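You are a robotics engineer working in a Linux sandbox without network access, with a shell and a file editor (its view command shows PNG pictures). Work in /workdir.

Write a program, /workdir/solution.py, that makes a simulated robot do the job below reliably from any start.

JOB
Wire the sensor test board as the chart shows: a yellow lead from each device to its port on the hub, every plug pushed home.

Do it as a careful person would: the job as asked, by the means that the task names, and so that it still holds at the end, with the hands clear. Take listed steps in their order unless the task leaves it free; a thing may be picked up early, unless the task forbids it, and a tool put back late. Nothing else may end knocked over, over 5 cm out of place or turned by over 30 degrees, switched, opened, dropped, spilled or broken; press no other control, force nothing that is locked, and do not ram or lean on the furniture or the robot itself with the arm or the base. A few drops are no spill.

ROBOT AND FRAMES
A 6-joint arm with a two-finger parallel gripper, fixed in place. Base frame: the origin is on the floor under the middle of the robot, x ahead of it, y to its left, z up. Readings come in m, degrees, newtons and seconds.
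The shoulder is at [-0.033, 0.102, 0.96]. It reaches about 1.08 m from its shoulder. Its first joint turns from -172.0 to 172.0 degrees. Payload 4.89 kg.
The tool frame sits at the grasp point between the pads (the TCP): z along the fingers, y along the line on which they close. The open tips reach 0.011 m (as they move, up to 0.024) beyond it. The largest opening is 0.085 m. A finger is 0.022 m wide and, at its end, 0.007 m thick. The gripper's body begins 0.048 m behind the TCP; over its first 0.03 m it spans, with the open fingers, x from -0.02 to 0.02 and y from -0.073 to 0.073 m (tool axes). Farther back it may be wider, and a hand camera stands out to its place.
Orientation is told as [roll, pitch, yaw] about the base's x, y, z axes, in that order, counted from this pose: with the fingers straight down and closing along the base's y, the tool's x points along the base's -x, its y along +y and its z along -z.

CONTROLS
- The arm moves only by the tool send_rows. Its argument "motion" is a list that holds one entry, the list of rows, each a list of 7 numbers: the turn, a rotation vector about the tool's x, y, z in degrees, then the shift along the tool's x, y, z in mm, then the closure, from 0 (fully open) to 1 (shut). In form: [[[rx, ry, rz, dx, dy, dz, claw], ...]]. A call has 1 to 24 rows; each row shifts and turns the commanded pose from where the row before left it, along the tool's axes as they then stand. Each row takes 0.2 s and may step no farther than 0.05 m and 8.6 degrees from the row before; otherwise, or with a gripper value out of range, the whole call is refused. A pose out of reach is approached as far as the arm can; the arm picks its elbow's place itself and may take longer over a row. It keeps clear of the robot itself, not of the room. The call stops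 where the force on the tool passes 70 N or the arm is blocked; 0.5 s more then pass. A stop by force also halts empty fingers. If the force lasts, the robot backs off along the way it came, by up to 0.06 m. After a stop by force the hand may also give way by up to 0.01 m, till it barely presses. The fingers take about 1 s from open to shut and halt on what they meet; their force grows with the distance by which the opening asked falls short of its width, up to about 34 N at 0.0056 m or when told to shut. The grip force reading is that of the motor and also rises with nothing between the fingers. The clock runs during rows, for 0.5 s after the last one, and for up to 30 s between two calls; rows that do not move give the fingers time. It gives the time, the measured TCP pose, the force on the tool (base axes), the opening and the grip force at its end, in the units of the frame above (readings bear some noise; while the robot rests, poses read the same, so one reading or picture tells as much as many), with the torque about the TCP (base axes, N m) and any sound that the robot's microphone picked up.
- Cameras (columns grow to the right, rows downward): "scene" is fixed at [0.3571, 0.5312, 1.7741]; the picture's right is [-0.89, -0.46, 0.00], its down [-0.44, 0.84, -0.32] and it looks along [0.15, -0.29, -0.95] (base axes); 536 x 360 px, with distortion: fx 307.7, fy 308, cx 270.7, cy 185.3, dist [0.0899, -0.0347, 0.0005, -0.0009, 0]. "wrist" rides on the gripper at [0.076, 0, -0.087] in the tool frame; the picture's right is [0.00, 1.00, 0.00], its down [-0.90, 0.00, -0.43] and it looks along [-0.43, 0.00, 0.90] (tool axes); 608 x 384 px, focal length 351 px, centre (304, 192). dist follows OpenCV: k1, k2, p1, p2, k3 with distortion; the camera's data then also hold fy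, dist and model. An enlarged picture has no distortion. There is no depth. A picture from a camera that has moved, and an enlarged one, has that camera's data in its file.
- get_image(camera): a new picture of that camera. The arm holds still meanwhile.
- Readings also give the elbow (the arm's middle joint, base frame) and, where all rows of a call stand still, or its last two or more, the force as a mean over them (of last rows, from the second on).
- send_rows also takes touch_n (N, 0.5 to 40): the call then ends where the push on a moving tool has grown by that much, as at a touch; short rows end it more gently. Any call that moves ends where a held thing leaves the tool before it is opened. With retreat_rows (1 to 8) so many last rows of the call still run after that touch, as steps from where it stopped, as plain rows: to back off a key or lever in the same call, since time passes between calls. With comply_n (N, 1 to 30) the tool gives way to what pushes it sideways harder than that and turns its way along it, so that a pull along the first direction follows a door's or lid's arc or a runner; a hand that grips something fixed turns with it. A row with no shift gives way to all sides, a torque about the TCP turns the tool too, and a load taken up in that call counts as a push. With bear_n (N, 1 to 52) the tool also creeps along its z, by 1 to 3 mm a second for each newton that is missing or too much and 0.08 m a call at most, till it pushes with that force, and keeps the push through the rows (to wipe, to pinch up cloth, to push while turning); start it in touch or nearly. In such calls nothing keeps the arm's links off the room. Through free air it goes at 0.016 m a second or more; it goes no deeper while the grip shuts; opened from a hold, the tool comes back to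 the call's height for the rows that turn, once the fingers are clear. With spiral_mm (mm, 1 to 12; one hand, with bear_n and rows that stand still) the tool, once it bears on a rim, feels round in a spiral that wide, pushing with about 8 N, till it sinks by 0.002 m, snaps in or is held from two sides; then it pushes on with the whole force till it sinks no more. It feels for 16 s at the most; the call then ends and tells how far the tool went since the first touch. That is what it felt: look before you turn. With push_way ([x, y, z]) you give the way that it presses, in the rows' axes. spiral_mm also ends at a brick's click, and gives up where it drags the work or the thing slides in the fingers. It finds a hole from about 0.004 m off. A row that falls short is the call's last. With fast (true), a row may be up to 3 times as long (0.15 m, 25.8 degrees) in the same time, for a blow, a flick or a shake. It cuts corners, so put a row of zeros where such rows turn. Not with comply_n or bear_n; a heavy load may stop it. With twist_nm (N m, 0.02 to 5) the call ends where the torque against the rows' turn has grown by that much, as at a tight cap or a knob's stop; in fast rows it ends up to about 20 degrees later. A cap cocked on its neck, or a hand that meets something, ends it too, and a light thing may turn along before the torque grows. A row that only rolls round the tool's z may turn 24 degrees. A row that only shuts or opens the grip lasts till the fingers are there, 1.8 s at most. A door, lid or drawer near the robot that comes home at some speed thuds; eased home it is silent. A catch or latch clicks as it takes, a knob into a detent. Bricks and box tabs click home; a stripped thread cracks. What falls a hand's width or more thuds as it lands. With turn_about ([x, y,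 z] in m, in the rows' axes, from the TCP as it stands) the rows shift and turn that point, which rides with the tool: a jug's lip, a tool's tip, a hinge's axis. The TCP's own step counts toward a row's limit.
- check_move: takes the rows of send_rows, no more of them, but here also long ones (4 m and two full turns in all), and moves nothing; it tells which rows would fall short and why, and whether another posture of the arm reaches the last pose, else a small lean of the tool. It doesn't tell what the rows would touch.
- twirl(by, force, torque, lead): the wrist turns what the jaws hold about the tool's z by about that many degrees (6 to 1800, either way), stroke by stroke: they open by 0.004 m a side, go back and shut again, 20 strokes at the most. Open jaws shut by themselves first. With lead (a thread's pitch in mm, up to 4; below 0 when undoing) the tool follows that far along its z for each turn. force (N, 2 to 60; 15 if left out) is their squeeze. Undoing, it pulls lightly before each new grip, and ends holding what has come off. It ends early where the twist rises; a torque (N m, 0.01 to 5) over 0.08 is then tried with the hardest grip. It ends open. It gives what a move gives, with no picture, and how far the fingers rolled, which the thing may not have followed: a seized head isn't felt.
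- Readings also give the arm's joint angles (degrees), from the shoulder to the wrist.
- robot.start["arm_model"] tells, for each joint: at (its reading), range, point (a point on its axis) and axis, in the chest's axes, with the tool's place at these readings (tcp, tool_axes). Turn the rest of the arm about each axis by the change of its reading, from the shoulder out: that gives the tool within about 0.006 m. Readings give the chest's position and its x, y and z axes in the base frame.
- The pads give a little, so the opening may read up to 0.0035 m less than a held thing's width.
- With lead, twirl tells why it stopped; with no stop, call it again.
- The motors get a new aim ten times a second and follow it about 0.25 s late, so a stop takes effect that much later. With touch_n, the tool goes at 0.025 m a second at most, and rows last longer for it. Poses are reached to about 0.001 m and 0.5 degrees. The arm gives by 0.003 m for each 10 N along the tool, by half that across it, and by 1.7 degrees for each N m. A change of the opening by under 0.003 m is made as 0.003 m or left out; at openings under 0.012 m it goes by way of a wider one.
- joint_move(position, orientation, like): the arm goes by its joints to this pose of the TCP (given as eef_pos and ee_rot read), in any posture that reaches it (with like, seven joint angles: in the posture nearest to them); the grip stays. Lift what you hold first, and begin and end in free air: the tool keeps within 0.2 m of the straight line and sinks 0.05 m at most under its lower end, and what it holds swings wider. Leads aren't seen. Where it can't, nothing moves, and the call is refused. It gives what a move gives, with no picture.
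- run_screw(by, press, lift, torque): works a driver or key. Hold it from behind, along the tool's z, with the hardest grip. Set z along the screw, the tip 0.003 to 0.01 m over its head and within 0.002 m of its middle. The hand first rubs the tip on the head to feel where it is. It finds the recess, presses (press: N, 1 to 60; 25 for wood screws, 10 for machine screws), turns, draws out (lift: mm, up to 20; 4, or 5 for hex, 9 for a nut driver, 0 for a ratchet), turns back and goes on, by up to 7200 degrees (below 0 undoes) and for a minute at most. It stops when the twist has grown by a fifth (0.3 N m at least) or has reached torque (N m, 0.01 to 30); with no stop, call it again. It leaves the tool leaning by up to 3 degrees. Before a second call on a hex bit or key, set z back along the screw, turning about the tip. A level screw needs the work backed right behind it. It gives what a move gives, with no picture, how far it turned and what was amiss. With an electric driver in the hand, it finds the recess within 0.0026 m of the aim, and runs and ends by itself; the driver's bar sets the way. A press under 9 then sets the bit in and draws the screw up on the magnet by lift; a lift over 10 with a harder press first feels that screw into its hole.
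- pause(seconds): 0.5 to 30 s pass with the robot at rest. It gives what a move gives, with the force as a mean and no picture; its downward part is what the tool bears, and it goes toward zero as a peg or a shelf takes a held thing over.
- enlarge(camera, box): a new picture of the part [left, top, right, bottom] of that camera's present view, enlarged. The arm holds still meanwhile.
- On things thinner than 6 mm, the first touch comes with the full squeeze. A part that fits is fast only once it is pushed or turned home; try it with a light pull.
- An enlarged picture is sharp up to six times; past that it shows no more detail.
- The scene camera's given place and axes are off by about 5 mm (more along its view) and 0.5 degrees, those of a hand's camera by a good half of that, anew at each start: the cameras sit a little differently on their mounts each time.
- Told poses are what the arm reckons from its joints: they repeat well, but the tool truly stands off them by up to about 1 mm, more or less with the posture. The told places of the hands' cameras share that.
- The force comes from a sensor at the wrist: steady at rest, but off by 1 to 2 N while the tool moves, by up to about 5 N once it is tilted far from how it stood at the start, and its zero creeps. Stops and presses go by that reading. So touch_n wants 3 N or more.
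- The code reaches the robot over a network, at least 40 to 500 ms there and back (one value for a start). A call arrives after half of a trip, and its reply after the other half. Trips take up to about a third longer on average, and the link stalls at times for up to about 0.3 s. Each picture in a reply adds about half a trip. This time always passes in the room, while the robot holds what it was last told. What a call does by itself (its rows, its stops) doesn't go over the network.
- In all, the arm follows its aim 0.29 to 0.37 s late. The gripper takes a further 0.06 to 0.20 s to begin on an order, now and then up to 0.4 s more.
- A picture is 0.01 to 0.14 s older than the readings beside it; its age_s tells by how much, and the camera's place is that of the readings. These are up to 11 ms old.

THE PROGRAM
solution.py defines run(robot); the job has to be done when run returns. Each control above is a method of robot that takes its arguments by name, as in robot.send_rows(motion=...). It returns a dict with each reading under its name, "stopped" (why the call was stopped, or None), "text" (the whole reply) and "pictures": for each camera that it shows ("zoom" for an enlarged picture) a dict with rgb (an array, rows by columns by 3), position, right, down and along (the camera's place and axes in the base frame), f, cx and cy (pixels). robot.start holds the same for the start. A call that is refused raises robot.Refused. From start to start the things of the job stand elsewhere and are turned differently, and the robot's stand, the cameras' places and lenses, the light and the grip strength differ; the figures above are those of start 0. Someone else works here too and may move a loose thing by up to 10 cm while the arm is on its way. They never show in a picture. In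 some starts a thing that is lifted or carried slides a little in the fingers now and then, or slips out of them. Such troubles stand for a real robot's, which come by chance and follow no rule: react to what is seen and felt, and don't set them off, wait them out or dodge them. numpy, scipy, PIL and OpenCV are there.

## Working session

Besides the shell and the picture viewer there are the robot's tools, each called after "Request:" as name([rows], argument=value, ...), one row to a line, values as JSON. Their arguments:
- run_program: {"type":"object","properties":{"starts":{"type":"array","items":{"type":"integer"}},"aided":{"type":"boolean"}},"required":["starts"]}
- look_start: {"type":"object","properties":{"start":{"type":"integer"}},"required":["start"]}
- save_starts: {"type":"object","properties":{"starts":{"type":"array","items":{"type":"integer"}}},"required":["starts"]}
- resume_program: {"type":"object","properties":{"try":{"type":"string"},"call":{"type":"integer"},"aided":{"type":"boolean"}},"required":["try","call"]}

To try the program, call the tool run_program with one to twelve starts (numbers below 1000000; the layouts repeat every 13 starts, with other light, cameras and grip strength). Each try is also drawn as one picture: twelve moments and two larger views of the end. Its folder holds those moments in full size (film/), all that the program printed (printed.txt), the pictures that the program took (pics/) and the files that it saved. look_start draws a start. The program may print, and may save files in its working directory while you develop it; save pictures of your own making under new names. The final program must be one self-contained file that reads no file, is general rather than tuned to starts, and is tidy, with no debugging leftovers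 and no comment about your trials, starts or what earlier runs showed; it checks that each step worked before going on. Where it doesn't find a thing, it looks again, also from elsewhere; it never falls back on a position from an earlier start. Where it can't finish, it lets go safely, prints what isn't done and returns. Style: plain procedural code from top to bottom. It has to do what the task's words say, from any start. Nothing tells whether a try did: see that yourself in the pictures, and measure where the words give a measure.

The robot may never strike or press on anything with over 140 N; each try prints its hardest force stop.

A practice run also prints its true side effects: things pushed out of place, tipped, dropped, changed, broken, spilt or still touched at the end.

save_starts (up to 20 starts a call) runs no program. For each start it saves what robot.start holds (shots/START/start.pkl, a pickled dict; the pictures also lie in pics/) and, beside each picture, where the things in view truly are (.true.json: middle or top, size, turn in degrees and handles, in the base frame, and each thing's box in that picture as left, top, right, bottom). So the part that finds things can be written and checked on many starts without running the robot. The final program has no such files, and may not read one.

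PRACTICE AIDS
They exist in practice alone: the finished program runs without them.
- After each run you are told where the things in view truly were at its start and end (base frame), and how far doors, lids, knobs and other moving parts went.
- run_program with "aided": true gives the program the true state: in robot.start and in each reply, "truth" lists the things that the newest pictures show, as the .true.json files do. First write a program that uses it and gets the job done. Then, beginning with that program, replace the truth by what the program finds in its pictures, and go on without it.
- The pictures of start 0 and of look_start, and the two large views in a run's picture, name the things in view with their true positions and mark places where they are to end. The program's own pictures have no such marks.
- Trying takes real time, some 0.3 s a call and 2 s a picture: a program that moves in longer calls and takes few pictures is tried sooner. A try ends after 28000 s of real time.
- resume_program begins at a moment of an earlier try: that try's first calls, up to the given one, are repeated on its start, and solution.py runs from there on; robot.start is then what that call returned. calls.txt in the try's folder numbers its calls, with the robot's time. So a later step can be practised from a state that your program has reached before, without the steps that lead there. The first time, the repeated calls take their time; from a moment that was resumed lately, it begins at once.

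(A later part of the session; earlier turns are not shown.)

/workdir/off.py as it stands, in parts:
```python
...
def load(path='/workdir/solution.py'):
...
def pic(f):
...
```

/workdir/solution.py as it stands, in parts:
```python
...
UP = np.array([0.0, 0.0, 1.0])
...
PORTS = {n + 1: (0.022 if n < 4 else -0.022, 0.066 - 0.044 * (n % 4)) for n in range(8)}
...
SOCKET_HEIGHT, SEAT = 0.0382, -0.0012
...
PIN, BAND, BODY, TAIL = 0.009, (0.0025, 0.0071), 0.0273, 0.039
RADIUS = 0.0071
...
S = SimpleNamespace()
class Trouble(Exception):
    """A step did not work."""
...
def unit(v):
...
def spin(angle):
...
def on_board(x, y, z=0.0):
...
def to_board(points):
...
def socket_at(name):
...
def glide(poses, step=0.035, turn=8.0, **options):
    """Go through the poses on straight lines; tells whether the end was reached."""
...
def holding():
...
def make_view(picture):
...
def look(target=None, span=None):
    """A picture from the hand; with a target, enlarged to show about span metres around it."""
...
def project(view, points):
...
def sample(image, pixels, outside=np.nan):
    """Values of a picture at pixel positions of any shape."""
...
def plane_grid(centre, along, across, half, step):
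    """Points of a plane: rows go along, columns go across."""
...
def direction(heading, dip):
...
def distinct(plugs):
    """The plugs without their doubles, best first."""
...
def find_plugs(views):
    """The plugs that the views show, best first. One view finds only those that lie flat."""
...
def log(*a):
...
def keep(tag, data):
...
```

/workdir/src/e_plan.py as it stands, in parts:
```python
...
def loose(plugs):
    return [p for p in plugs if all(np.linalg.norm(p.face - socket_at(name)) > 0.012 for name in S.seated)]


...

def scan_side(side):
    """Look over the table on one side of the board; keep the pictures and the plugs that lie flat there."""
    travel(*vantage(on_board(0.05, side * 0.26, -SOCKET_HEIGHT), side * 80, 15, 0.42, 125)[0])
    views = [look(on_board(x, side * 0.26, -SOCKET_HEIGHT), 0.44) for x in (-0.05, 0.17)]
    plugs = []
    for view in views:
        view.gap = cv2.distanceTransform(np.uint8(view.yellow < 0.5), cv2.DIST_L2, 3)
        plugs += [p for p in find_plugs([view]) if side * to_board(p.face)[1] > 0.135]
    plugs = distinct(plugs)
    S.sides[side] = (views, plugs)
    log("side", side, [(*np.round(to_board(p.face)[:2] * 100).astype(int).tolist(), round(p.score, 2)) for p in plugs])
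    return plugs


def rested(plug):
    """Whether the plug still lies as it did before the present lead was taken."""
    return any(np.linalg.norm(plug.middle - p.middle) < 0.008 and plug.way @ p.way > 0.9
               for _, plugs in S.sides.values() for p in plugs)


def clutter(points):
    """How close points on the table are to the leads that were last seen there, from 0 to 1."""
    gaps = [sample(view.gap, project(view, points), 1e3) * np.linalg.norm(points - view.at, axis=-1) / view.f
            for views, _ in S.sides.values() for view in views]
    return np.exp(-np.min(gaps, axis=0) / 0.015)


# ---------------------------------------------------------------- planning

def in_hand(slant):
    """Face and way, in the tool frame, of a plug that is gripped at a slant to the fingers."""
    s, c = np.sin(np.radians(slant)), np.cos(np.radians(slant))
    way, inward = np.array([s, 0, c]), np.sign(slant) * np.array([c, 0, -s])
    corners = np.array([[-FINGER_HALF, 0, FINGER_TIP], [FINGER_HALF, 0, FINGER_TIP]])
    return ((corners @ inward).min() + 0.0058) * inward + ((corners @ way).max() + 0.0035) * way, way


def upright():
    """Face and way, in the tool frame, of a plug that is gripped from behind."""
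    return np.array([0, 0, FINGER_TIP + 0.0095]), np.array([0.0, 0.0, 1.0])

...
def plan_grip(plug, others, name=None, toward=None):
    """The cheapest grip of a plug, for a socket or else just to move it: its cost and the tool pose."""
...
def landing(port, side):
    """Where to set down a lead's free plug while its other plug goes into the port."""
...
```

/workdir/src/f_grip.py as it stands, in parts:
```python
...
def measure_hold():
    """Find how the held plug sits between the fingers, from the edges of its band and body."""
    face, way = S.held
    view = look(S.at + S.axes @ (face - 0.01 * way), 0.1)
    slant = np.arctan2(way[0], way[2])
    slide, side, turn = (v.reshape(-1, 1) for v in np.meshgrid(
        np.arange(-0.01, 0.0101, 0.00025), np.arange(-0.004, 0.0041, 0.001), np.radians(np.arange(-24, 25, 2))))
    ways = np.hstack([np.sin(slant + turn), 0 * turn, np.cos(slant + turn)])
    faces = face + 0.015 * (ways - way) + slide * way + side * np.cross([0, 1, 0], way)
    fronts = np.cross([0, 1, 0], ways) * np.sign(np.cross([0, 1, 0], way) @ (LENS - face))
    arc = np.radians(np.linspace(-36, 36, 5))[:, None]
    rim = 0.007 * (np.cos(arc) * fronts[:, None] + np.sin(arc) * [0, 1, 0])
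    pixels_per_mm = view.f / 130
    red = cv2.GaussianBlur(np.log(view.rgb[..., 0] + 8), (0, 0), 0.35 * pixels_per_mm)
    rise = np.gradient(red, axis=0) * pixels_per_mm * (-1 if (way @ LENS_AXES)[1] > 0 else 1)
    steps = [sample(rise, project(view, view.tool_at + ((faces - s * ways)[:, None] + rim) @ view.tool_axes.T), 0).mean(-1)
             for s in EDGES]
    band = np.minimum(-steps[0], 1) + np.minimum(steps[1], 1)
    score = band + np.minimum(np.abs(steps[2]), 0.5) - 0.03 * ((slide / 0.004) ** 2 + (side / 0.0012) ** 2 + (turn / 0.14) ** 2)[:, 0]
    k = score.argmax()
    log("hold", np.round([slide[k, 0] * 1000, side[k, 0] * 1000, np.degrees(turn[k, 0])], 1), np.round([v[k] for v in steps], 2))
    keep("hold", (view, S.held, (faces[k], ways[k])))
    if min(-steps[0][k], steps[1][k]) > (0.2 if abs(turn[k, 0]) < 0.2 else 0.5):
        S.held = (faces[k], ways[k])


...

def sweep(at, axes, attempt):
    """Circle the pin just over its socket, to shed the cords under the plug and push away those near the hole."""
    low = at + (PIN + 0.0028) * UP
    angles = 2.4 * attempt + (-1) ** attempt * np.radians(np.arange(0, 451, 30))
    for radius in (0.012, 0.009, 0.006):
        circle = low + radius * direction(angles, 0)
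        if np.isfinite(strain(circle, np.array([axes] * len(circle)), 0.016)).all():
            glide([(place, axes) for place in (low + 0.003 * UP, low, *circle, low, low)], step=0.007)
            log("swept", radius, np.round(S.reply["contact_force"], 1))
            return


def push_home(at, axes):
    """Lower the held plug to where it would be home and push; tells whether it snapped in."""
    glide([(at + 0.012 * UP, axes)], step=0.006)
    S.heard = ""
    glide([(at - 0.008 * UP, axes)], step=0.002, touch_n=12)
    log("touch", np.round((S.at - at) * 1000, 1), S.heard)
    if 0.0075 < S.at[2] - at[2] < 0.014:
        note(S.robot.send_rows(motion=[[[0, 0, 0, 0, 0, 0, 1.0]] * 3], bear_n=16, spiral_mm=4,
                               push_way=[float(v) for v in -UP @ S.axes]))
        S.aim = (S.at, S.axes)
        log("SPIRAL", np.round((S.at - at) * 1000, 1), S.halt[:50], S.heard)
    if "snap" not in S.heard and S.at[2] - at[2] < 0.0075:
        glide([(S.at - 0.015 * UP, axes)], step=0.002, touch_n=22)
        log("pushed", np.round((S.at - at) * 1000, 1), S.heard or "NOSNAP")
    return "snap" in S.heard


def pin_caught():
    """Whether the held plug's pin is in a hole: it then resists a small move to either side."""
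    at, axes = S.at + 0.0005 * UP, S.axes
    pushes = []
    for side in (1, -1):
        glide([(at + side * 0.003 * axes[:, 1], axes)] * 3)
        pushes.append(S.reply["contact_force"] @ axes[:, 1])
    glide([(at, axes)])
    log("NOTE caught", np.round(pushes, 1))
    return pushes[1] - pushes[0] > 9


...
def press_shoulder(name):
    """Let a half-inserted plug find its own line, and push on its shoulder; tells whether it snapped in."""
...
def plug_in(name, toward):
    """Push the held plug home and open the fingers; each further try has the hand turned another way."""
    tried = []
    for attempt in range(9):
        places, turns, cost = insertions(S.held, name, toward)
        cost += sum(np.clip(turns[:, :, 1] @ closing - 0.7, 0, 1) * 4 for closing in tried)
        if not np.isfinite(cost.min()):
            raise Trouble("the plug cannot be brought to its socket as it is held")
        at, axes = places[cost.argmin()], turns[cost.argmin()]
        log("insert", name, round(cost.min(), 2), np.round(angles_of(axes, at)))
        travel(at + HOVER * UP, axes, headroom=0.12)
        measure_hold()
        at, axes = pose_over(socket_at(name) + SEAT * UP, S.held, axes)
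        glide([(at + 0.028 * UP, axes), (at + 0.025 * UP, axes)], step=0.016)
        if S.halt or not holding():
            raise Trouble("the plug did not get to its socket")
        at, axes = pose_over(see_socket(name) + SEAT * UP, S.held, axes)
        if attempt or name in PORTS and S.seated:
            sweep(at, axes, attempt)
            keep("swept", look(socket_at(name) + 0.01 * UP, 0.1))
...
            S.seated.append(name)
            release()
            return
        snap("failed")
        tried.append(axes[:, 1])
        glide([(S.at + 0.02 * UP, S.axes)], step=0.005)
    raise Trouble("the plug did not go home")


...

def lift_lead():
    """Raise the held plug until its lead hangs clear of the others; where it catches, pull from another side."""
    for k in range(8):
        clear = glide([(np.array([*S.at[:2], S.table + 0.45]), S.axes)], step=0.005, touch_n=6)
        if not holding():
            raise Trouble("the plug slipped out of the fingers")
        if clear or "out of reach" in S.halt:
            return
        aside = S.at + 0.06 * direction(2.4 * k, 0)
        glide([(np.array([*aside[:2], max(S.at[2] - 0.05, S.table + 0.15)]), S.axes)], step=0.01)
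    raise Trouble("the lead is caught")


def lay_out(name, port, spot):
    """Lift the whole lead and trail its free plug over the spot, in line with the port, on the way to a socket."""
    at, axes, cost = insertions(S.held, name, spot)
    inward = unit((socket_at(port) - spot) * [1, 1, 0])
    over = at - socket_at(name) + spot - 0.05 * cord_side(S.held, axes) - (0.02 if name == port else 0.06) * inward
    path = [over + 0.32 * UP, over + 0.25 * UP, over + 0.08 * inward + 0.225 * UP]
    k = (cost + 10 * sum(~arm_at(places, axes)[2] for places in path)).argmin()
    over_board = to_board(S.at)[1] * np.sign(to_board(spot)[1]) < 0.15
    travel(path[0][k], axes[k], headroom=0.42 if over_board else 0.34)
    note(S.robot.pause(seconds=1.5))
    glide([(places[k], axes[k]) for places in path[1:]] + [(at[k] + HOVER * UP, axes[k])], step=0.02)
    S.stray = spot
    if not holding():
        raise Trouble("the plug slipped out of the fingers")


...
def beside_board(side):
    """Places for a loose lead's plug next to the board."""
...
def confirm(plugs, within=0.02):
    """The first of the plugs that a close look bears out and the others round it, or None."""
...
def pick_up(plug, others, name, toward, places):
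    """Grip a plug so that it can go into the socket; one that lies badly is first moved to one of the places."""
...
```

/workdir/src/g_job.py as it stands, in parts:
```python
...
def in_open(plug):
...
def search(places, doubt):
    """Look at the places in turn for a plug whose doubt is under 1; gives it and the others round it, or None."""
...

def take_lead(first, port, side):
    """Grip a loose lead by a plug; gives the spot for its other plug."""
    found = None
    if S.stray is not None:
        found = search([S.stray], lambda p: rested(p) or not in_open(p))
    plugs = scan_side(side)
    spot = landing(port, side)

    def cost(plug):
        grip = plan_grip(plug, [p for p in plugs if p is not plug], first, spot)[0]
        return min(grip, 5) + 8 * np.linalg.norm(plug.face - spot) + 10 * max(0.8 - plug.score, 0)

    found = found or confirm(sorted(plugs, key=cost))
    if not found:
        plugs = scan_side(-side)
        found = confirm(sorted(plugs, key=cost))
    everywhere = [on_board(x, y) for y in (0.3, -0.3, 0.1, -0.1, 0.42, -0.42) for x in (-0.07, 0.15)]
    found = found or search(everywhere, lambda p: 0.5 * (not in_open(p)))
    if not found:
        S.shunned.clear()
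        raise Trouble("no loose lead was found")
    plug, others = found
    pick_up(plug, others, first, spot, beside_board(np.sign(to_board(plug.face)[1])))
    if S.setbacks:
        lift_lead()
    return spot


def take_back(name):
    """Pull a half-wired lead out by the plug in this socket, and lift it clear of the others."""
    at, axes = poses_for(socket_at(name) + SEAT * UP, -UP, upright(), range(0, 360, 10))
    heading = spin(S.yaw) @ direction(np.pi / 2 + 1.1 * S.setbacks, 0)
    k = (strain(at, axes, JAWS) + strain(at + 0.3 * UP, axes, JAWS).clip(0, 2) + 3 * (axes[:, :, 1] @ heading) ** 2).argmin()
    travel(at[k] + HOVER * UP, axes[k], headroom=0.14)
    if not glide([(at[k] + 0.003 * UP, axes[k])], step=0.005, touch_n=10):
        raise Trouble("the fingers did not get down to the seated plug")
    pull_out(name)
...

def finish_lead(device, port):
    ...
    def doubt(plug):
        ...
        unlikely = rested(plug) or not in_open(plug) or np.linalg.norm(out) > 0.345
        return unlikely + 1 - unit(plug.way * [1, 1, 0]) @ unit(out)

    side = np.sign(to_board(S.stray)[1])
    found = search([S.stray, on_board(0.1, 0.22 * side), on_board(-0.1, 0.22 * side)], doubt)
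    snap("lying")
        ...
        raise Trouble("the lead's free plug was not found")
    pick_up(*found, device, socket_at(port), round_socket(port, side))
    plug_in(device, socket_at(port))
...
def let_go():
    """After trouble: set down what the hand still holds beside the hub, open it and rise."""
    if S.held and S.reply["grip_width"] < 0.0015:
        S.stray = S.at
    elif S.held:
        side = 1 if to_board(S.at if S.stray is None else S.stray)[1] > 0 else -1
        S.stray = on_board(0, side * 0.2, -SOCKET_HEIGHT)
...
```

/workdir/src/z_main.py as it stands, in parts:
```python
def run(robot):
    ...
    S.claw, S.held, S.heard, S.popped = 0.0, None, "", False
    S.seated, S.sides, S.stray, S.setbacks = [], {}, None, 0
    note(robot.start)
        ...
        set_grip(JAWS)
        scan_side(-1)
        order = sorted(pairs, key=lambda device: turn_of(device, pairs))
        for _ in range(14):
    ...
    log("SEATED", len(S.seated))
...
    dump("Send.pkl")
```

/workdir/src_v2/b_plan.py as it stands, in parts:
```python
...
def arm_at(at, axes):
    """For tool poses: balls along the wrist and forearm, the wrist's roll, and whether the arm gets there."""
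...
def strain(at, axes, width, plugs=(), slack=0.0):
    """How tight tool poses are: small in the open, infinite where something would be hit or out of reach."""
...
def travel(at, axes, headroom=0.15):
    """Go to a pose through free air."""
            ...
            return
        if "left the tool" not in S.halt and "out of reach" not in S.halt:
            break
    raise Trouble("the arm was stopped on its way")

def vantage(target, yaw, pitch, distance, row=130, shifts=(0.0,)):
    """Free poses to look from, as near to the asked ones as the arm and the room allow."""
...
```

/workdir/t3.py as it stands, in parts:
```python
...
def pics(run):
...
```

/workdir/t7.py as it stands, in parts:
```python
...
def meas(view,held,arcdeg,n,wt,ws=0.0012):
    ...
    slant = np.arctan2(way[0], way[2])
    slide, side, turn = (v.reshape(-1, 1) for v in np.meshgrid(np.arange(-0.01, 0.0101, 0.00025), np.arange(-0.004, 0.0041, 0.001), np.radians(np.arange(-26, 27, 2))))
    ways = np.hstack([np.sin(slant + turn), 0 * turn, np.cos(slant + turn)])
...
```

```bash
cd /workdir && python3 - <<'E'
p='src/f_grip.py'; s=open(p).read()
s=s.replace("np.linspace(-36, 36, 5)","np.linspace(-50, 50, 7)").replace("np.arange(-24, 25, 2)","np.arange(-26, 27, 2)")
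s=s.replace("> (0.2 if abs(turn[k, 0]) < 0.2 else 0.5):","> 0.18:")
a=s.index('def sweep'); b=s.index('def pin_caught')
s=s[:a]+'''def sweep(at, axes, attempt):
    """Circle the pin just over its socket, to shed the cords under the plug and push away those near the hole."""
    middle = at + (PIN + 0.002) * UP
    angles = 2.4 * attempt + (-1) ** attempt * np.radians(np.arange(0, 451, 30))
    for radius in (0.012, 0.009, 0.006):
        circle = middle + radius * direction(angles, 0)
        if np.isfinite(strain(circle, np.array([axes] * len(circle)), 0.016)).all():
            glide([(circle[0] + 0.007 * UP, axes)], step=0.008)
            glide([(circle[0] - 0.005 * UP, axes)], step=0.0015, touch_n=4)
            rise = (S.at[2] + 0.002 - middle[2]) * UP
            glide([(place + rise, axes) for place in (circle[0], *circle, middle)], step=0.007)
            log("NOTE swept", radius, np.round(rise[2] * 1000, 1))
            return


def find_hole(at, axes):
    """Lower the pin where it should enter, then to either side of that, until it sinks in; gives the shift or None."""
    for shift in (0, 0.0028, -0.0028, 0.0056, -0.0056):
        place = at + shift * unit(np.cross(UP, axes[:, 1]))
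        glide([(np.array([*S.at[:2], at[2] + 0.016]), axes), (place + 0.015 * UP, axes)], step=0.006)
        glide([(place - 0.008 * UP, axes)], step=0.002, touch_n=10)
        log("touch" if S.at[2] - at[2] < 0.0075 and not shift else "NOTE probe", shift, np.round((S.at - at) * 1000, 1), S.heard)
        if S.at[2] - at[2] < 0.0075:
            return shift
    return None


def push_home(name, at, axes, insist):
    """Push the held plug into the socket below it; tells whether it snapped in."""
    S.heard = ""
    shift = find_hole(at, axes)
    if shift is not None and "snap" not in S.heard:
        glide([(S.at - 0.015 * UP, axes)], step=0.002, touch_n=22)
        log("pushed", np.round((S.at - at) * 1000, 1), S.heard or "NOSNAP")
    if "snap" in S.heard:
        return True
    well_in = shift is not None and abs(shift) < 0.003 and S.at[2] - at[2] < 0.0047
    return (well_in or insist) and pin_caught() and press_shoulder(name)


'''+s[b:]
s=s.replace("pushes[1] - pushes[0] > 9","pushes[1] - pushes[0] > 10.5")
s=s.replace('''        if attempt or name in PORTS and S.seated:
''','''        if attempt:
''')
s=s.replace("if push_home(at, axes) or pin_caught() and press_shoulder(name):","if push_home(name, at, axes, attempt % 3 == 2):")
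a=s.index('def lift_lead'); b=s.index('def lay_out')
s=s[:a]+'''def lift_lead():
    """Raise the held plug until its lead hangs clear of the others; where it catches, pull from another side."""
    for k in range(8):
        inward = unit((S.chest - S.at) * [1, 1, 0])
        tops = np.array([[*S.at[:2], S.table + height] + shift * inward
                         for height in (0.45, 0.4, 0.35, 0.3, 0.2) for shift in (0, 0.05, 0.1, 0.15)])
        top = tops[arm_at(tops + 0.04 * UP, np.array([S.axes] * len(tops)))[2].argmax()]
        first = np.array([*S.at[:2], max(S.at[2], S.table + 0.15)])
        clear = glide([(first, S.axes), (top, S.axes)], step=0.004, touch_n=5)
        if not holding():
            raise Trouble("the plug slipped out of the fingers")
        if clear or "out of reach" in S.halt:
            return
        lower = np.array([*S.at[:2], max(S.at[2] - 0.05, min(S.at[2], S.table + 0.15))])
        glide([(lower, S.axes), (lower + 0.05 * direction(2.4 * k, 0) * (lower[2] > S.table + 0.14), S.axes)], step=0.01)
    raise Trouble("the lead is caught")


'''+s[b:]
open(p,'w').write(s)

p='src/b_plan.py'; s=open(p).read()
s=s.replace('''        if "left the tool" not in S.halt and "out of reach" not in S.halt:
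            break
''','''        if "out of reach" in S.halt:
            glide([(S.at + 0.04 * unit((S.chest - S.at) * [1, 1, 0]), S.axes)])
        elif "left the tool" not in S.halt:
            break
''')
open(p,'w').write(s)

p='src/e_plan.py'; s=open(p).read()
s=s.replace('''    return [p for p in plugs if all(np.linalg.norm(p.face - socket_at(name)) > 0.012 for name in S.seated)]''',
'''    return [p for p in plugs if all(np.linalg.norm(p.middle - socket_at(name) - 0.017 * UP) > 0.013 for name in S.seated)]''')
a=s.index('def scan_side'); b=s.index('# ---------------------------------------------------------------- planning')
s=s[:a]+'''def scan_side(side):
    """Pictures of the table on one side of the board, and the plugs that lie flat there."""
    travel(*vantage(on_board(0.05, side * 0.26, -SOCKET_HEIGHT), side * 80, 15, 0.42, 125)[0])
    views = [look(on_board(x, side * 0.26, -SOCKET_HEIGHT), 0.44) for x in (-0.05, 0.17)]
    plugs = distinct([p for view in views for p in find_plugs([view]) if side * to_board(p.face)[1] > 0.135])
    log("side", side, [(*np.round(to_board(p.face)[:2] * 100).astype(int).tolist(), round(p.score, 2)) for p in plugs])
    return views, plugs


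def take_stock(side):
    """Note where the leads lie on one side of the board; gives their plugs."""
    S.sides[side], plugs = scan_side(side)
    for view in S.sides[side]:
        view.gap = cv2.distanceTransform(np.uint8(view.yellow < 0.5), cv2.DIST_L2, 3)
    S.resting += plugs
    return plugs


def rested(plug):
    """Whether the plug still lies as it did before the present lead was moved."""
    return any(np.linalg.norm(plug.middle - p.middle) < 0.008 and plug.way @ p.way > 0.9 for p in S.resting)


def tethered(plug, views):
    """Whether the pictures show unbroken yellow from the plug to well over the board."""
    grid = plane_grid(on_board(0, 0, RADIUS - SOCKET_HEIGHT), *spin(S.yaw).T[:2], (0.3, 0.42), 0.0012)
    local = to_board(grid)
    at_plug = np.linalg.norm((grid - plug.middle)[..., :2], axis=-1) < 0.004
    over_board = np.all(np.abs(local[..., :2]) < (0.14, 0.16), axis=-1)
    yellow = np.max([sample(view.yellow, project(view, grid), 0) for view in views], axis=0) > 0.3
    labels = ndimage.label(ndimage.binary_dilation(yellow))[0]
    return np.intersect1d(labels[at_plug], labels[over_board]).any()


def clutter(points):
    """How close points on the table are to the leads that were last seen there, from 0 to 1."""
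    gaps = [sample(view.gap, project(view, points), 1e3) * np.linalg.norm(points - view.at, axis=-1) / view.f
            for views in S.sides.values() for view in views]
    return np.exp(-np.min(gaps, axis=0) / 0.015)


'''+s[b:]
open(p,'w').write(s)

p='src/g_job.py'; s=open(p).read()
a=s.index('def take_lead'); b=s.index('def take_back')
s=s[:a]+'''def take_lead(first, port, side):
    """Grip a loose lead by a plug, a dropped lead before a fresh one; gives the spot for its other plug."""
    board = [on_board(x, side * y) for y in (0.1, -0.1) for x in (-0.06, 0.08)]
    found = S.stray is not None and search([S.stray, *board], lambda p: rested(p) + 0.5 * (not in_open(p)))
    plugs = take_stock(side)
    spot = landing(port, side)

    def cost(plug):
        grip = plan_grip(plug, [p for p in plugs if p is not plug], first, spot)[0]
        return min(grip, 5) + 8 * np.linalg.norm(plug.face - spot) + 10 * max(0.8 - plug.score, 0)

    found = found or confirm(sorted(plugs, key=cost))
    if not found:
        plugs = take_stock(-side)
        found = confirm(sorted(plugs, key=cost))
    table = [on_board(x, side * y) for y in (0.3, -0.3, 0.45, -0.45) for x in (-0.07, 0.15)]
    found = found or search(board + table, lambda p: 0.5 * (not in_open(p)))
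    if not found:
        S.shunned.clear()
        raise Trouble("no loose lead was found")
    plug, others = found
    pick_up(plug, others, first, spot, beside_board(np.sign(to_board(plug.face)[1])))
    if S.setbacks:
        lift_lead()
    return spot


'''+s[b:]
s=s.replace('''        return unlikely + 1 - unit(plug.way * [1, 1, 0]) @ unit(out)

    side = np.sign(to_board(S.stray)[1])
''','''        log("tethered", np.round(to_board(plug.face) * 100), tethered(plug, views), unlikely) if not unlikely else None
        return unlikely or 0.7 * (not tethered(plug, views)) + 1 - unit(plug.way * [1, 1, 0]) @ unit(out)

    side = np.sign(to_board(S.stray)[1])
    views, plugs = scan_side(side)
''')
s=s.replace('''    pick_up(*found, device''','''    S.resting += [p for p in plugs if np.linalg.norm(p.middle - found[0].middle) > 0.012]
    pick_up(*found, device''')
s=s.replace('''    if S.held and S.reply["grip_width"] < 0.0015:
        S.stray = S.at
    elif S.held:
''','''    if S.held and S.reply["grip_width"] > 0.0015:
''')
open(p,'w').write(s)
p='src/z_main.py'; s=open(p).read()
s=s.replace("S.seated, S.sides, S.stray, S.setbacks = [], {}, None, 0","S.seated, S.sides, S.resting, S.stray, S.setbacks = [], {}, [], None, 0")
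s=s.replace("        scan_side(-1)\n","        take_stock(-1)\n")
s=s.replace('''    keep("truth", S.robot.get_image(camera="wrist").get("truth"))\n''','')
open(p,'w').write(s)
E
python3 build.py z_main.py; grep -n "scan_side\|S.sides" solution.py; cat > t8.py <<'E'
import off,pickle,glob,time,numpy as np,t3
m=t3.m
vars(m.S).update(pickle.load(open('runs/024_start6/S0360.pkl','rb')))
P=t3.pics('024_start6')
vs=[m.make_view(off.pic(f)) for t,f in P if 365<=t<=367]
for p in m.distinct([p for v in vs for p in m.find_plugs([v])]):
    t=time.time(); print(np.round(m.to_board(p.face)*100),round(p.score,2),m.tethered(p,vs),round(time.time()-t,2))
E
python3 t8.py
```

```text
706:def scan_side(side):
717:    S.sides[side], plugs = scan_side(side)
718:    for view in S.sides[side]:
743:            for views in S.sides.values() for view in views]
1242:    views, plugs = scan_side(side)
1347:    S.seated, S.sides, S.resting, S.stray, S.setbacks = [], {}, [], None, 0
[-6. 24. -3.] 0.87 False 0.11
[-9. 25. -3.] 0.86 False 0.07
[17. 26. -3.] 0.84 False 0.07
[21. 25. -3.] 0.84 False 0.08
[ 9. 18. -3.] 0.62 True 0.08
```

Request:
run_program(starts=[6,7,12,100], aided=true)

```text
start 6: the program ran to its end; ended at 1024 s after 580 calls; force stops 0; side effects: none; picture: runs/026_start6/film.png
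truly, at the start (base frame, m): yellow lead middle [0.512, 0.56, 0.743]; yellow plug middle [0.464, 0.47, 0.747], turned -9.0 degrees; yellow plug middle [0.502, 0.459, 0.747], turned 151.0 degrees; yellow lead middle [0.59, 0.62, 0.744]; yellow plug middle [0.553, 0.517, 0.747], turned 162.0 degrees; yellow plug middle [0.59, 0.527, 0.747], turned -179.0 degrees; yellow lead middle [0.643, 0.613, 0.744]; yellow plug middle [0.646, 0.513, 0.747], turned 14.0 degrees; yellow plug middle [0.683, 0.518, 0.747], turned 15.0 degrees; yellow lead middle [0.773, 0.571, 0.743]; yellow plug middle [0.729, 0.48, 0.747], turned -8.0 degrees; yellow plug middle [0.767, 0.47, 0.747], turned 157.0 degrees; yellow lead middle [0.527, -0.163, 0.743]; yellow plug middle [0.516, -0.061, 0.747], turned 3.0 degrees; yellow plug middle [0.556, -0.065, 0.747], turned 161.0 degrees; yellow lead middle [0.637, -0.132, 0.743]
truly, at the end (base frame, m): yellow lead middle [0.602, 0.308, 0.82]; yellow plug middle [0.645, 0.255, 0.792], turned -69.0 degrees; yellow plug middle [0.533, 0.276, 0.792], turned -109.0 degrees; yellow lead middle [0.571, 0.279, 0.81]; yellow plug middle [0.645, 0.345, 0.792], turned -61.0 degrees; yellow plug middle [0.577, 0.188, 0.792], turned 125.0 degrees; yellow lead middle [0.642, 0.247, 0.831]; yellow plug middle [0.577, 0.276, 0.792], turned -91.0 degrees; yellow plug middle [0.645, 0.165, 0.792], turned -46.0 degrees; yellow lead middle [0.505, 0.295, 0.799]; yellow plug middle [0.533, 0.232, 0.792], turned -129.0 degrees; yellow plug middle [0.465, 0.32, 0.792], turned -162.0 degrees; yellow lead middle [0.504, 0.132, 0.819]; yellow plug middle [0.533, 0.144, 0.792], turned -74.0 degrees; yellow plug middle [0.465, 0.21, 0.792], turned -88.0 degrees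; yellow lead middle [0.557, 0.099, 0.819]

start 7: the program ran to its end; ended at 956 s after 545 calls; force stops 0; side effects: none; picture: runs/026_start7/film.png
truly, at the start (base frame, m): yellow lead middle [0.453, 0.705, 0.743]; yellow plug middle [0.421, 0.609, 0.747], turned -1.0 degrees; yellow plug middle [0.46, 0.604, 0.747], turned 163.0 degrees; yellow lead middle [0.581, 0.694, 0.745]; yellow plug middle [0.52, 0.611, 0.747], turned 154.0 degrees; yellow plug middle [0.557, 0.596, 0.747], turned 162.0 degrees; yellow lead middle [0.608, 0.643, 0.743]; yellow plug middle [0.6, 0.542, 0.747], turned 16.0 degrees; yellow plug middle [0.639, 0.546, 0.747], turned 176.0 degrees; yellow lead middle [0.741, 0.687, 0.743]; yellow plug middle [0.687, 0.601, 0.747], turned -14.0 degrees; yellow plug middle [0.725, 0.587, 0.747], turned 150.0 degrees; yellow lead middle [0.437, -0.04, 0.743]; yellow plug middle [0.466, 0.058, 0.747], turned 161.0 degrees; yellow lead middle [0.592, -0.082, 0.743]; yellow plug middle [0.555, 0.013, 0.747], turned 19.0 degrees
truly, at the end (base frame, m): yellow lead middle [0.591, 0.352, 0.831]; yellow plug middle [0.527, 0.376, 0.792], turned -74.0 degrees; yellow plug middle [0.595, 0.266, 0.792], turned -31.0 degrees; yellow lead middle [0.6, 0.35, 0.828]; yellow plug middle [0.595, 0.445, 0.792], turned 76.0 degrees; yellow plug middle [0.527, 0.287, 0.792], turned -125.0 degrees; yellow lead middle [0.543, 0.409, 0.819]; yellow plug middle [0.483, 0.376, 0.792], turned -105.0 degrees; yellow plug middle [0.595, 0.355, 0.792], turned 94.0 degrees; yellow lead middle [0.472, 0.399, 0.873]; yellow plug middle [0.483, 0.332, 0.792], turned -128.0 degrees; yellow plug middle [0.415, 0.42, 0.792], turned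 -60.0 degrees; yellow lead middle [0.562, 0.239, 0.818]; yellow plug middle [0.595, 0.175, 0.792], turned -177.0 degrees; yellow plug middle [0.483, 0.288, 0.792], turned -80.0 degrees; yellow lead middle [0.468, 0.233, 0.836]

start 12: the program ran to its end; ended at 1028 s after 549 calls; force stops 0; side effects: none; picture: runs/026_start12/film.png
truly, at the start (base frame, m): yellow lead middle [0.432, 0.673, 0.743]; yellow plug middle [0.426, 0.571, 0.747], turned 14.0 degrees; yellow plug middle [0.465, 0.577, 0.747], turned 179.0 degrees; yellow lead middle [0.544, 0.652, 0.743]; yellow plug middle [0.546, 0.55, 0.747], turned 19.0 degrees; yellow plug middle [0.585, 0.559, 0.747], turned -176.0 degrees; yellow lead middle [0.635, 0.649, 0.743]; yellow plug middle [0.625, 0.548, 0.747], turned 12.0 degrees; yellow plug middle [0.664, 0.552, 0.747], turned 176.0 degrees; yellow lead middle [0.784, 0.659, 0.743]; yellow plug middle [0.75, 0.564, 0.747], turned -2.0 degrees; yellow plug middle [0.789, 0.558, 0.747], turned 162.0 degrees; yellow lead middle [0.498, -0.048, 0.743]; yellow plug middle [0.486, 0.054, 0.747], turned 4.0 degrees; yellow plug middle [0.526, 0.051, 0.747], turned 162.0 degrees; yellow lead middle [0.598, -0.022, 0.743]
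truly, at the end (base frame, m): yellow lead middle [0.571, 0.322, 0.804]; yellow plug middle [0.645, 0.265, 0.792], turned -115.0 degrees; yellow plug middle [0.577, 0.376, 0.792], turned -68.0 degrees; yellow lead middle [0.579, 0.32, 0.823]; yellow plug middle [0.533, 0.376, 0.792], turned -109.0 degrees; yellow plug middle [0.645, 0.355, 0.792], turned 17.0 degrees; yellow lead middle [0.564, 0.372, 0.819]; yellow plug middle [0.576, 0.288, 0.793], turned -30.0 degrees; yellow plug middle [0.644, 0.444, 0.792], turned 114.0 degrees; yellow lead middle [0.453, 0.358, 0.815]; yellow plug middle [0.533, 0.332, 0.792], turned -46.0 degrees; yellow plug middle [0.465, 0.42, 0.792], turned 110.0 degrees; yellow lead middle [0.489, 0.225, 0.811]; yellow plug middle [0.465, 0.309, 0.792], turned 0.0 degrees; yellow plug middle [0.533, 0.244, 0.792], turned -65.0 degrees; yellow lead middle [0.556, 0.198, 0.822]

start 100: the program ran to its end; ended at 1546 s after 782 calls; force stops 0; side effects: none; picture: runs/026_start100/film.png
truly, at the start (base frame, m): yellow lead middle [0.456, 0.632, 0.743]; yellow plug middle [0.475, 0.532, 0.747], turned 29.0 degrees; yellow plug middle [0.512, 0.547, 0.747], turned -167.0 degrees; yellow lead middle [0.619, 0.64, 0.744]; yellow plug middle [0.565, 0.553, 0.747], turned 23.0 degrees; yellow plug middle [0.603, 0.54, 0.747], turned -113.0 degrees; yellow lead middle [0.656, 0.612, 0.744]; yellow plug middle [0.646, 0.51, 0.747], turned -175.0 degrees; yellow plug middle [0.686, 0.515, 0.747], turned -175.0 degrees; yellow lead middle [0.734, 0.661, 0.743]; yellow plug middle [0.738, 0.559, 0.747], turned 20.0 degrees; yellow plug middle [0.777, 0.568, 0.747], turned -175.0 degrees; yellow lead middle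 [0.481, -0.106, 0.743]; yellow plug middle [0.434, -0.016, 0.747], turned 25.0 degrees; yellow plug middle [0.472, -0.004, 0.747], turned 72.0 degrees; yellow lead middle [0.538, -0.083, 0.743]
truly, at the end (base frame, m): yellow lead middle [0.64, 0.286, 0.802]; yellow plug middle [0.645, 0.216, 0.793], turned -114.0 degrees; yellow plug middle [0.577, 0.326, 0.792], turned -82.0 degrees; yellow lead middle [0.624, 0.297, 0.803]; yellow plug middle [0.594, 0.368, 0.756], turned -86.0 degrees; yellow plug middle [0.577, 0.238, 0.792], turned -139.0 degrees; yellow lead middle [0.618, 0.302, 0.814]; yellow plug middle [0.533, 0.326, 0.792], turned -112.0 degrees; yellow plug middle [0.645, 0.305, 0.792], turned 171.0 degrees; yellow lead middle [0.734, 0.661, 0.743]; yellow plug middle [0.738, 0.559, 0.747], turned 20.0 degrees; yellow plug middle [0.777, 0.568, 0.747], turned -175.0 degrees; yellow lead middle [0.611, 0.19, 0.819]; yellow plug middle [0.645, 0.125, 0.792], turned 179.0 degrees; yellow plug middle [0.533, 0.238, 0.792], turned -77.0 degrees; yellow lead middle [0.551, 0.108, 0.791]
Stopped: too many tries at the lead of NEST A
Not done: the lead of NEST A
Not done: the lead of AIR
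Not done: the lead of CLAMP
```

```bash
cd /workdir; python3 sm.py 026 | cut -c1-400; grep -h tethered runs/026*/log.txt | grep -c True;  grep tethered runs/026*/log.txt | grep False | uniq | head
```

```text
026_start100 board [0.555 0.26  0.778] 0 {'BE 
 35 BELT: g35(-4,28 h-67 d0) >1 g30(-6,31 h124 d0) >BELT 
 159 GATE: g35(7,-28 h89 d0) >8 g35(0,-32 h-79 d0) >GATE 262:hold [ 2.5  0.  -4. ] [-0.04 -0.07  0.3 ] 268:NOTE probe 0 [ 1.7  2.6 12.8] 270:NOTE probe 0.0028 [-1.4  2.1 12.6] 273:NOTE probe -0.0028 [ 3.  -2.5 10.2] 277:NOTE probe 0.0056 [-5.4  4.3 12.7] 280:NOTE probe -0.0056 [ 3.7 -3.2  9.9] >GATE 285:hold [3.3 1.  8. ] [-1.18  0.69  0.47] 291:STOPPED e [0.0, -1.4, 0.7] 296:NOTE swept 0.012 0.7 
 307 NEST B: g45(9,24 h-84 d0) >5 g25(-3,33 h114 d10) >NEST B 
 425 READY: 425:route unfit [0 1 1 1 1 1 1 1 1 1 1 1 1 1 1 1 1 1 1 1 1 1 1 1 g30(-9,-25 h106 d0) >READY >7 g25(-6,-28 h-109 d12) >READY 
 560 CLAMP: g60(-2,-23 h107 d0) 586:PUT DOWN 2.01 [ 0.08  -0.26  -0.031] [0. 1. 0.] g35(9,-26 h67 d0) >CLAMP >2 g45(-2,-22 h-112 d0) >CLAMP 
 708 NEST A: g105(-3,27 h-138 d-5) 732:PUT DOWN 2.38 [-0.07   0.26  -0.031] [-0. -1.  0.] g35(-7,26 h-100 d0) >NEST A >3 839:TROUBLE the lead's free plug was not found 
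 846 NEST A: >3 902:NOTE probe 0 [0.1 0.3 8.1] 905:NOTE probe 0.0028 [ 1.1 -2.2  8.3] 909:NOTE probe -0.0028 [-2.   2.3  3.9] 938:TROUBLE the plug cannot be gripped where it lies 
 944 NEST A: 979:TROUBLE the lead's free plug was not found 
 986 NEST A: 1008:pulled pop 1012:STOPPED  [1.1, 1.2, -2.2] 1014:STOPPED e [-0.1, 2.3, -3.6] 1016:STOPPED e [0.2, 2.4, -3.5] 1019:STOPPED e [0.4, 2.7, -5.5] 1023:STOPPED e [-3.1, -0.6, -4.5] 1026:STOPPED e [2.0, -0.1, -3.9] 1030:STOPPED e [-1.7, 2.9, -6.3] pop 1040:STOPPED  [-1.5, -1.8, -2.6] 1044:TROUBLE the lead is caught 1050:STOPPED e [0.7, 0.6, 1.5] 
 1071 NEST A: g25(0,-19 h148 d28) 1106:TROUBLE the plug is no longer where it was seen 
 1111 NEST A: g25(0,-20 h148 d29) 1148:TROUBLE the plug is no longer where it was seen 
 1153 NEST A: g30(8,4 h70 d16) closed 0.0 15.7 [-0.3, 0.9, 2.1] 1222:TROUBLE the plug was missed 
 1228 NEST A: g25(8,4 h76 d24) closed 0.0 19.7 [0.7, 1.1, 1.2] 1272:TROUBLE the plug was missed 
 1277 NEST A: g30(9,3 h66 d18) >NEST A 1359:hold [ 3. -1. -8.] [-0.91  0.72  0.44] 1367:pushed [0.9 1.1 1.9] NOSNAP 1371:NOTE caught [-8.4  6.7] 1380:SHOULDER snap 0.0574 >3 1434:TROUBLE the lead's free plug was not found 
 1439 NEST A: >3 1537:TROUBLE the lead's free plug was not found 
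 1546 SEATED 10 grip 25.4
026_start12 board [0.554 0.309 0.779] 0 {'BE 
 38 BELT: g35(-9,25 h-82 d0) >1 g35(-13,26 h150 d0) >BELT 
 167 GATE: g35(-3,-24 h85 d0) >8 g35(-10,-30 h-135 d0) >GATE 
 284 NEST B: g35(0,23 h-77 d0) >5 g45(-5,34 h87 d0) >NEST B 
 400 READY: g30(4,-22 h81 d0) >READY >7 g35(7,-25 h-43 d0) >READY 
 532 CLAMP: g35(13,-23 h69 d0) >CLAMP >2 g25(-2,-25 h-94 d28) >CLAMP 
 664 NEST A: g40(7,22 h-84 d0) >NEST A >3 g40(0,20 h65 d14) >NEST A 
 790 AIR: g90(19,24 h-98 d0) 820:PUT DOWN 2.37 [ 0.08   0.26  -0.031] [ 0.77 -0.64  0.  ] g45(8,25 h-72 d0) >AIR >6 895:pushed [0.1 0.5 6.2] NOSNAP >6 908:STOPPED e [0.4, -0.1, 0.9] 912:NOTE swept 0.012 0.9 g45(-5,24 h65 d0) >AIR 968:NOTE probe 0 [0.2 1.  8.6] 972:NOTE probe 0.0028 [-2.2  2.7 10.2] 975:NOTE probe -0.0028 [ 1.2 -0.9  9.8] 979:NOTE probe 0.0056 [-3.8  3.5 10. ] 982:NOTE probe -0.005
 1027 SEATED 14 grip 39.2
026_start6 board [0.556 0.209 0.778] 0 {'BE 
 35 BELT: g35(9,29 h-78 d0) >1 g40(6,31 h65 d0) >BELT 
 162 GATE: g35(-4,-26 h84 d0) >8 g35(-7,-31 h-100 d0) >GATE 
 276 NEST B: g35(-6,24 h-106 d0) >5 g30(1,33 h96 d8) >NEST B 
 386 READY: g30(5,-23 h98 d0) >READY >7 g35(7,-26 h-53 d0) >READY 
 517 CLAMP: g35(15,-23 h105 d0) >CLAMP >2 583:NOTE probe 0 [-1.6  1.2  8. ] 586:NOTE probe 0.0028 [0.6 2.9 8.2] 590:NOTE probe -0.0028 [-1.2 -1.8  4.2] 592:pushed [-1.2 -1.7  2.5] NOSNAP 596:NOTE caught [-9.2  4.5] 603:SHOULDER  0.0585 >2 619:STOPPED e [1.0, 0.1, 1.3] 624:NOTE swept 0.012 1.4 g25(-6,-20 h-127 d23) >CLAMP 
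 681 NEST A: g105(1,28 h-109 d0) 705:PUT DOWN 2.04 [-0.07   0.26  -0.031] [ 0. -1.  0.] g30(-7,26 h-88 d0) >NEST A >3 g45(1,21 h69 d9) >NEST A 
 828 AIR: g90(17,26 h-104 d0) 853:PUT DOWN 2.14 [ 0.08   0.26  -0.031] [ 0.42 -0.91  0.  ] g45(7,26 h-98 d0) >AIR 902:NOTE probe 0 [-1.1  0.4  9.8] 905:NOTE probe 0.0028 [-3.3 -1.6 10.3] 908:NOTE probe -0.0028 [ 1.9  1.3 10.3] 911:NOTE probe 0.0056 [-4.9 -1.9 10.2] 915:NOTE probe -0.0056 [ 4.8  1.9 10.4] >AIR 926:STOPPED e [3.4, -0.5, 0.8] 930:NOTE swept 0.012 1.2 >6 g45(0,27 h84 d0) >AIR 
 1024 SEATED 14 grip 32.8
026_start7 board [0.504 0.311 0.778] 0 {'BE 
 36 BELT: g45(-9,28 h-97 d0) >1 g40(0,30 h81 d0) >BELT 
 160 GATE: g35(5,-28 h100 d0) >8 g40(10,-30 h-47 d0) >GATE 
 267 NEST B: g40(10,22 h-83 d0) >5 g45(-10,31 h100 d0) >NEST B 
 373 READY: g30(-4,-24 h84 d0) >READY >7 g40(0,-25 h-94 d0) >READY 
 488 CLAMP: g35(12,-22 h89 d0) >CLAMP >2 g35(0,-21 h-64 d15) >CLAMP 
 611 NEST A: g90(4,28 h-121 d0) 634:PUT DOWN 2.21 [-0.07   0.22  -0.031] [-0. -1.  0.] g30(-7,22 h-89 d0) >NEST A >3 698:hold [ 4.  0. -4.] [-0.45  0.63  0.01] 706:pushed [ 1.7 -0.5  0. ] NOSNAP 710:NOTE caught [-0.3  1.2] >3 716:hold [-4.2 -1.   2. ] [-0.68  0.61  0.07] 727:NOTE swept 0.012 -1.8 g35(0,20 h126 d18) >NEST A 
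 787 AIR: g90(18,28 h-110 d0) 814:PUT DOWN 2.39 [-0.02   0.22  -0.031] [-0. -1.  0.] g45(-2,22 h-112 d0) >AIR >6 g35(-4,28 h115 d0) >AIR 
 956 SEATED 14 grip 28.1
64
runs/026_start100/log.txt:[112] tethered [-6. 31. -3.] True False
runs/026_start100/log.txt:[229] tethered [ -0. -32.  -3.] True False
runs/026_start100/log.txt:[380] tethered [-3. 33. -3.] True False
runs/026_start100/log.txt:[380] tethered [-3. 27. -3.] True False
runs/026_start100/log.txt:[380] tethered [ 0. 26. -3.] True False
runs/026_start100/log.txt:[380] tethered [-3. 33. -3.] True False
runs/026_start100/log.txt:[517] tethered [ -6. -28.  -3.] True False
runs/026_start100/log.txt:[517] tethered [ -2. -25.  -3.] True False
runs/026_start100/log.txt:[517] tethered [ -6. -28.  -3.] True False
runs/026_start100/log.txt:[676] tethered [ -2. -22.  -3.] True False
```

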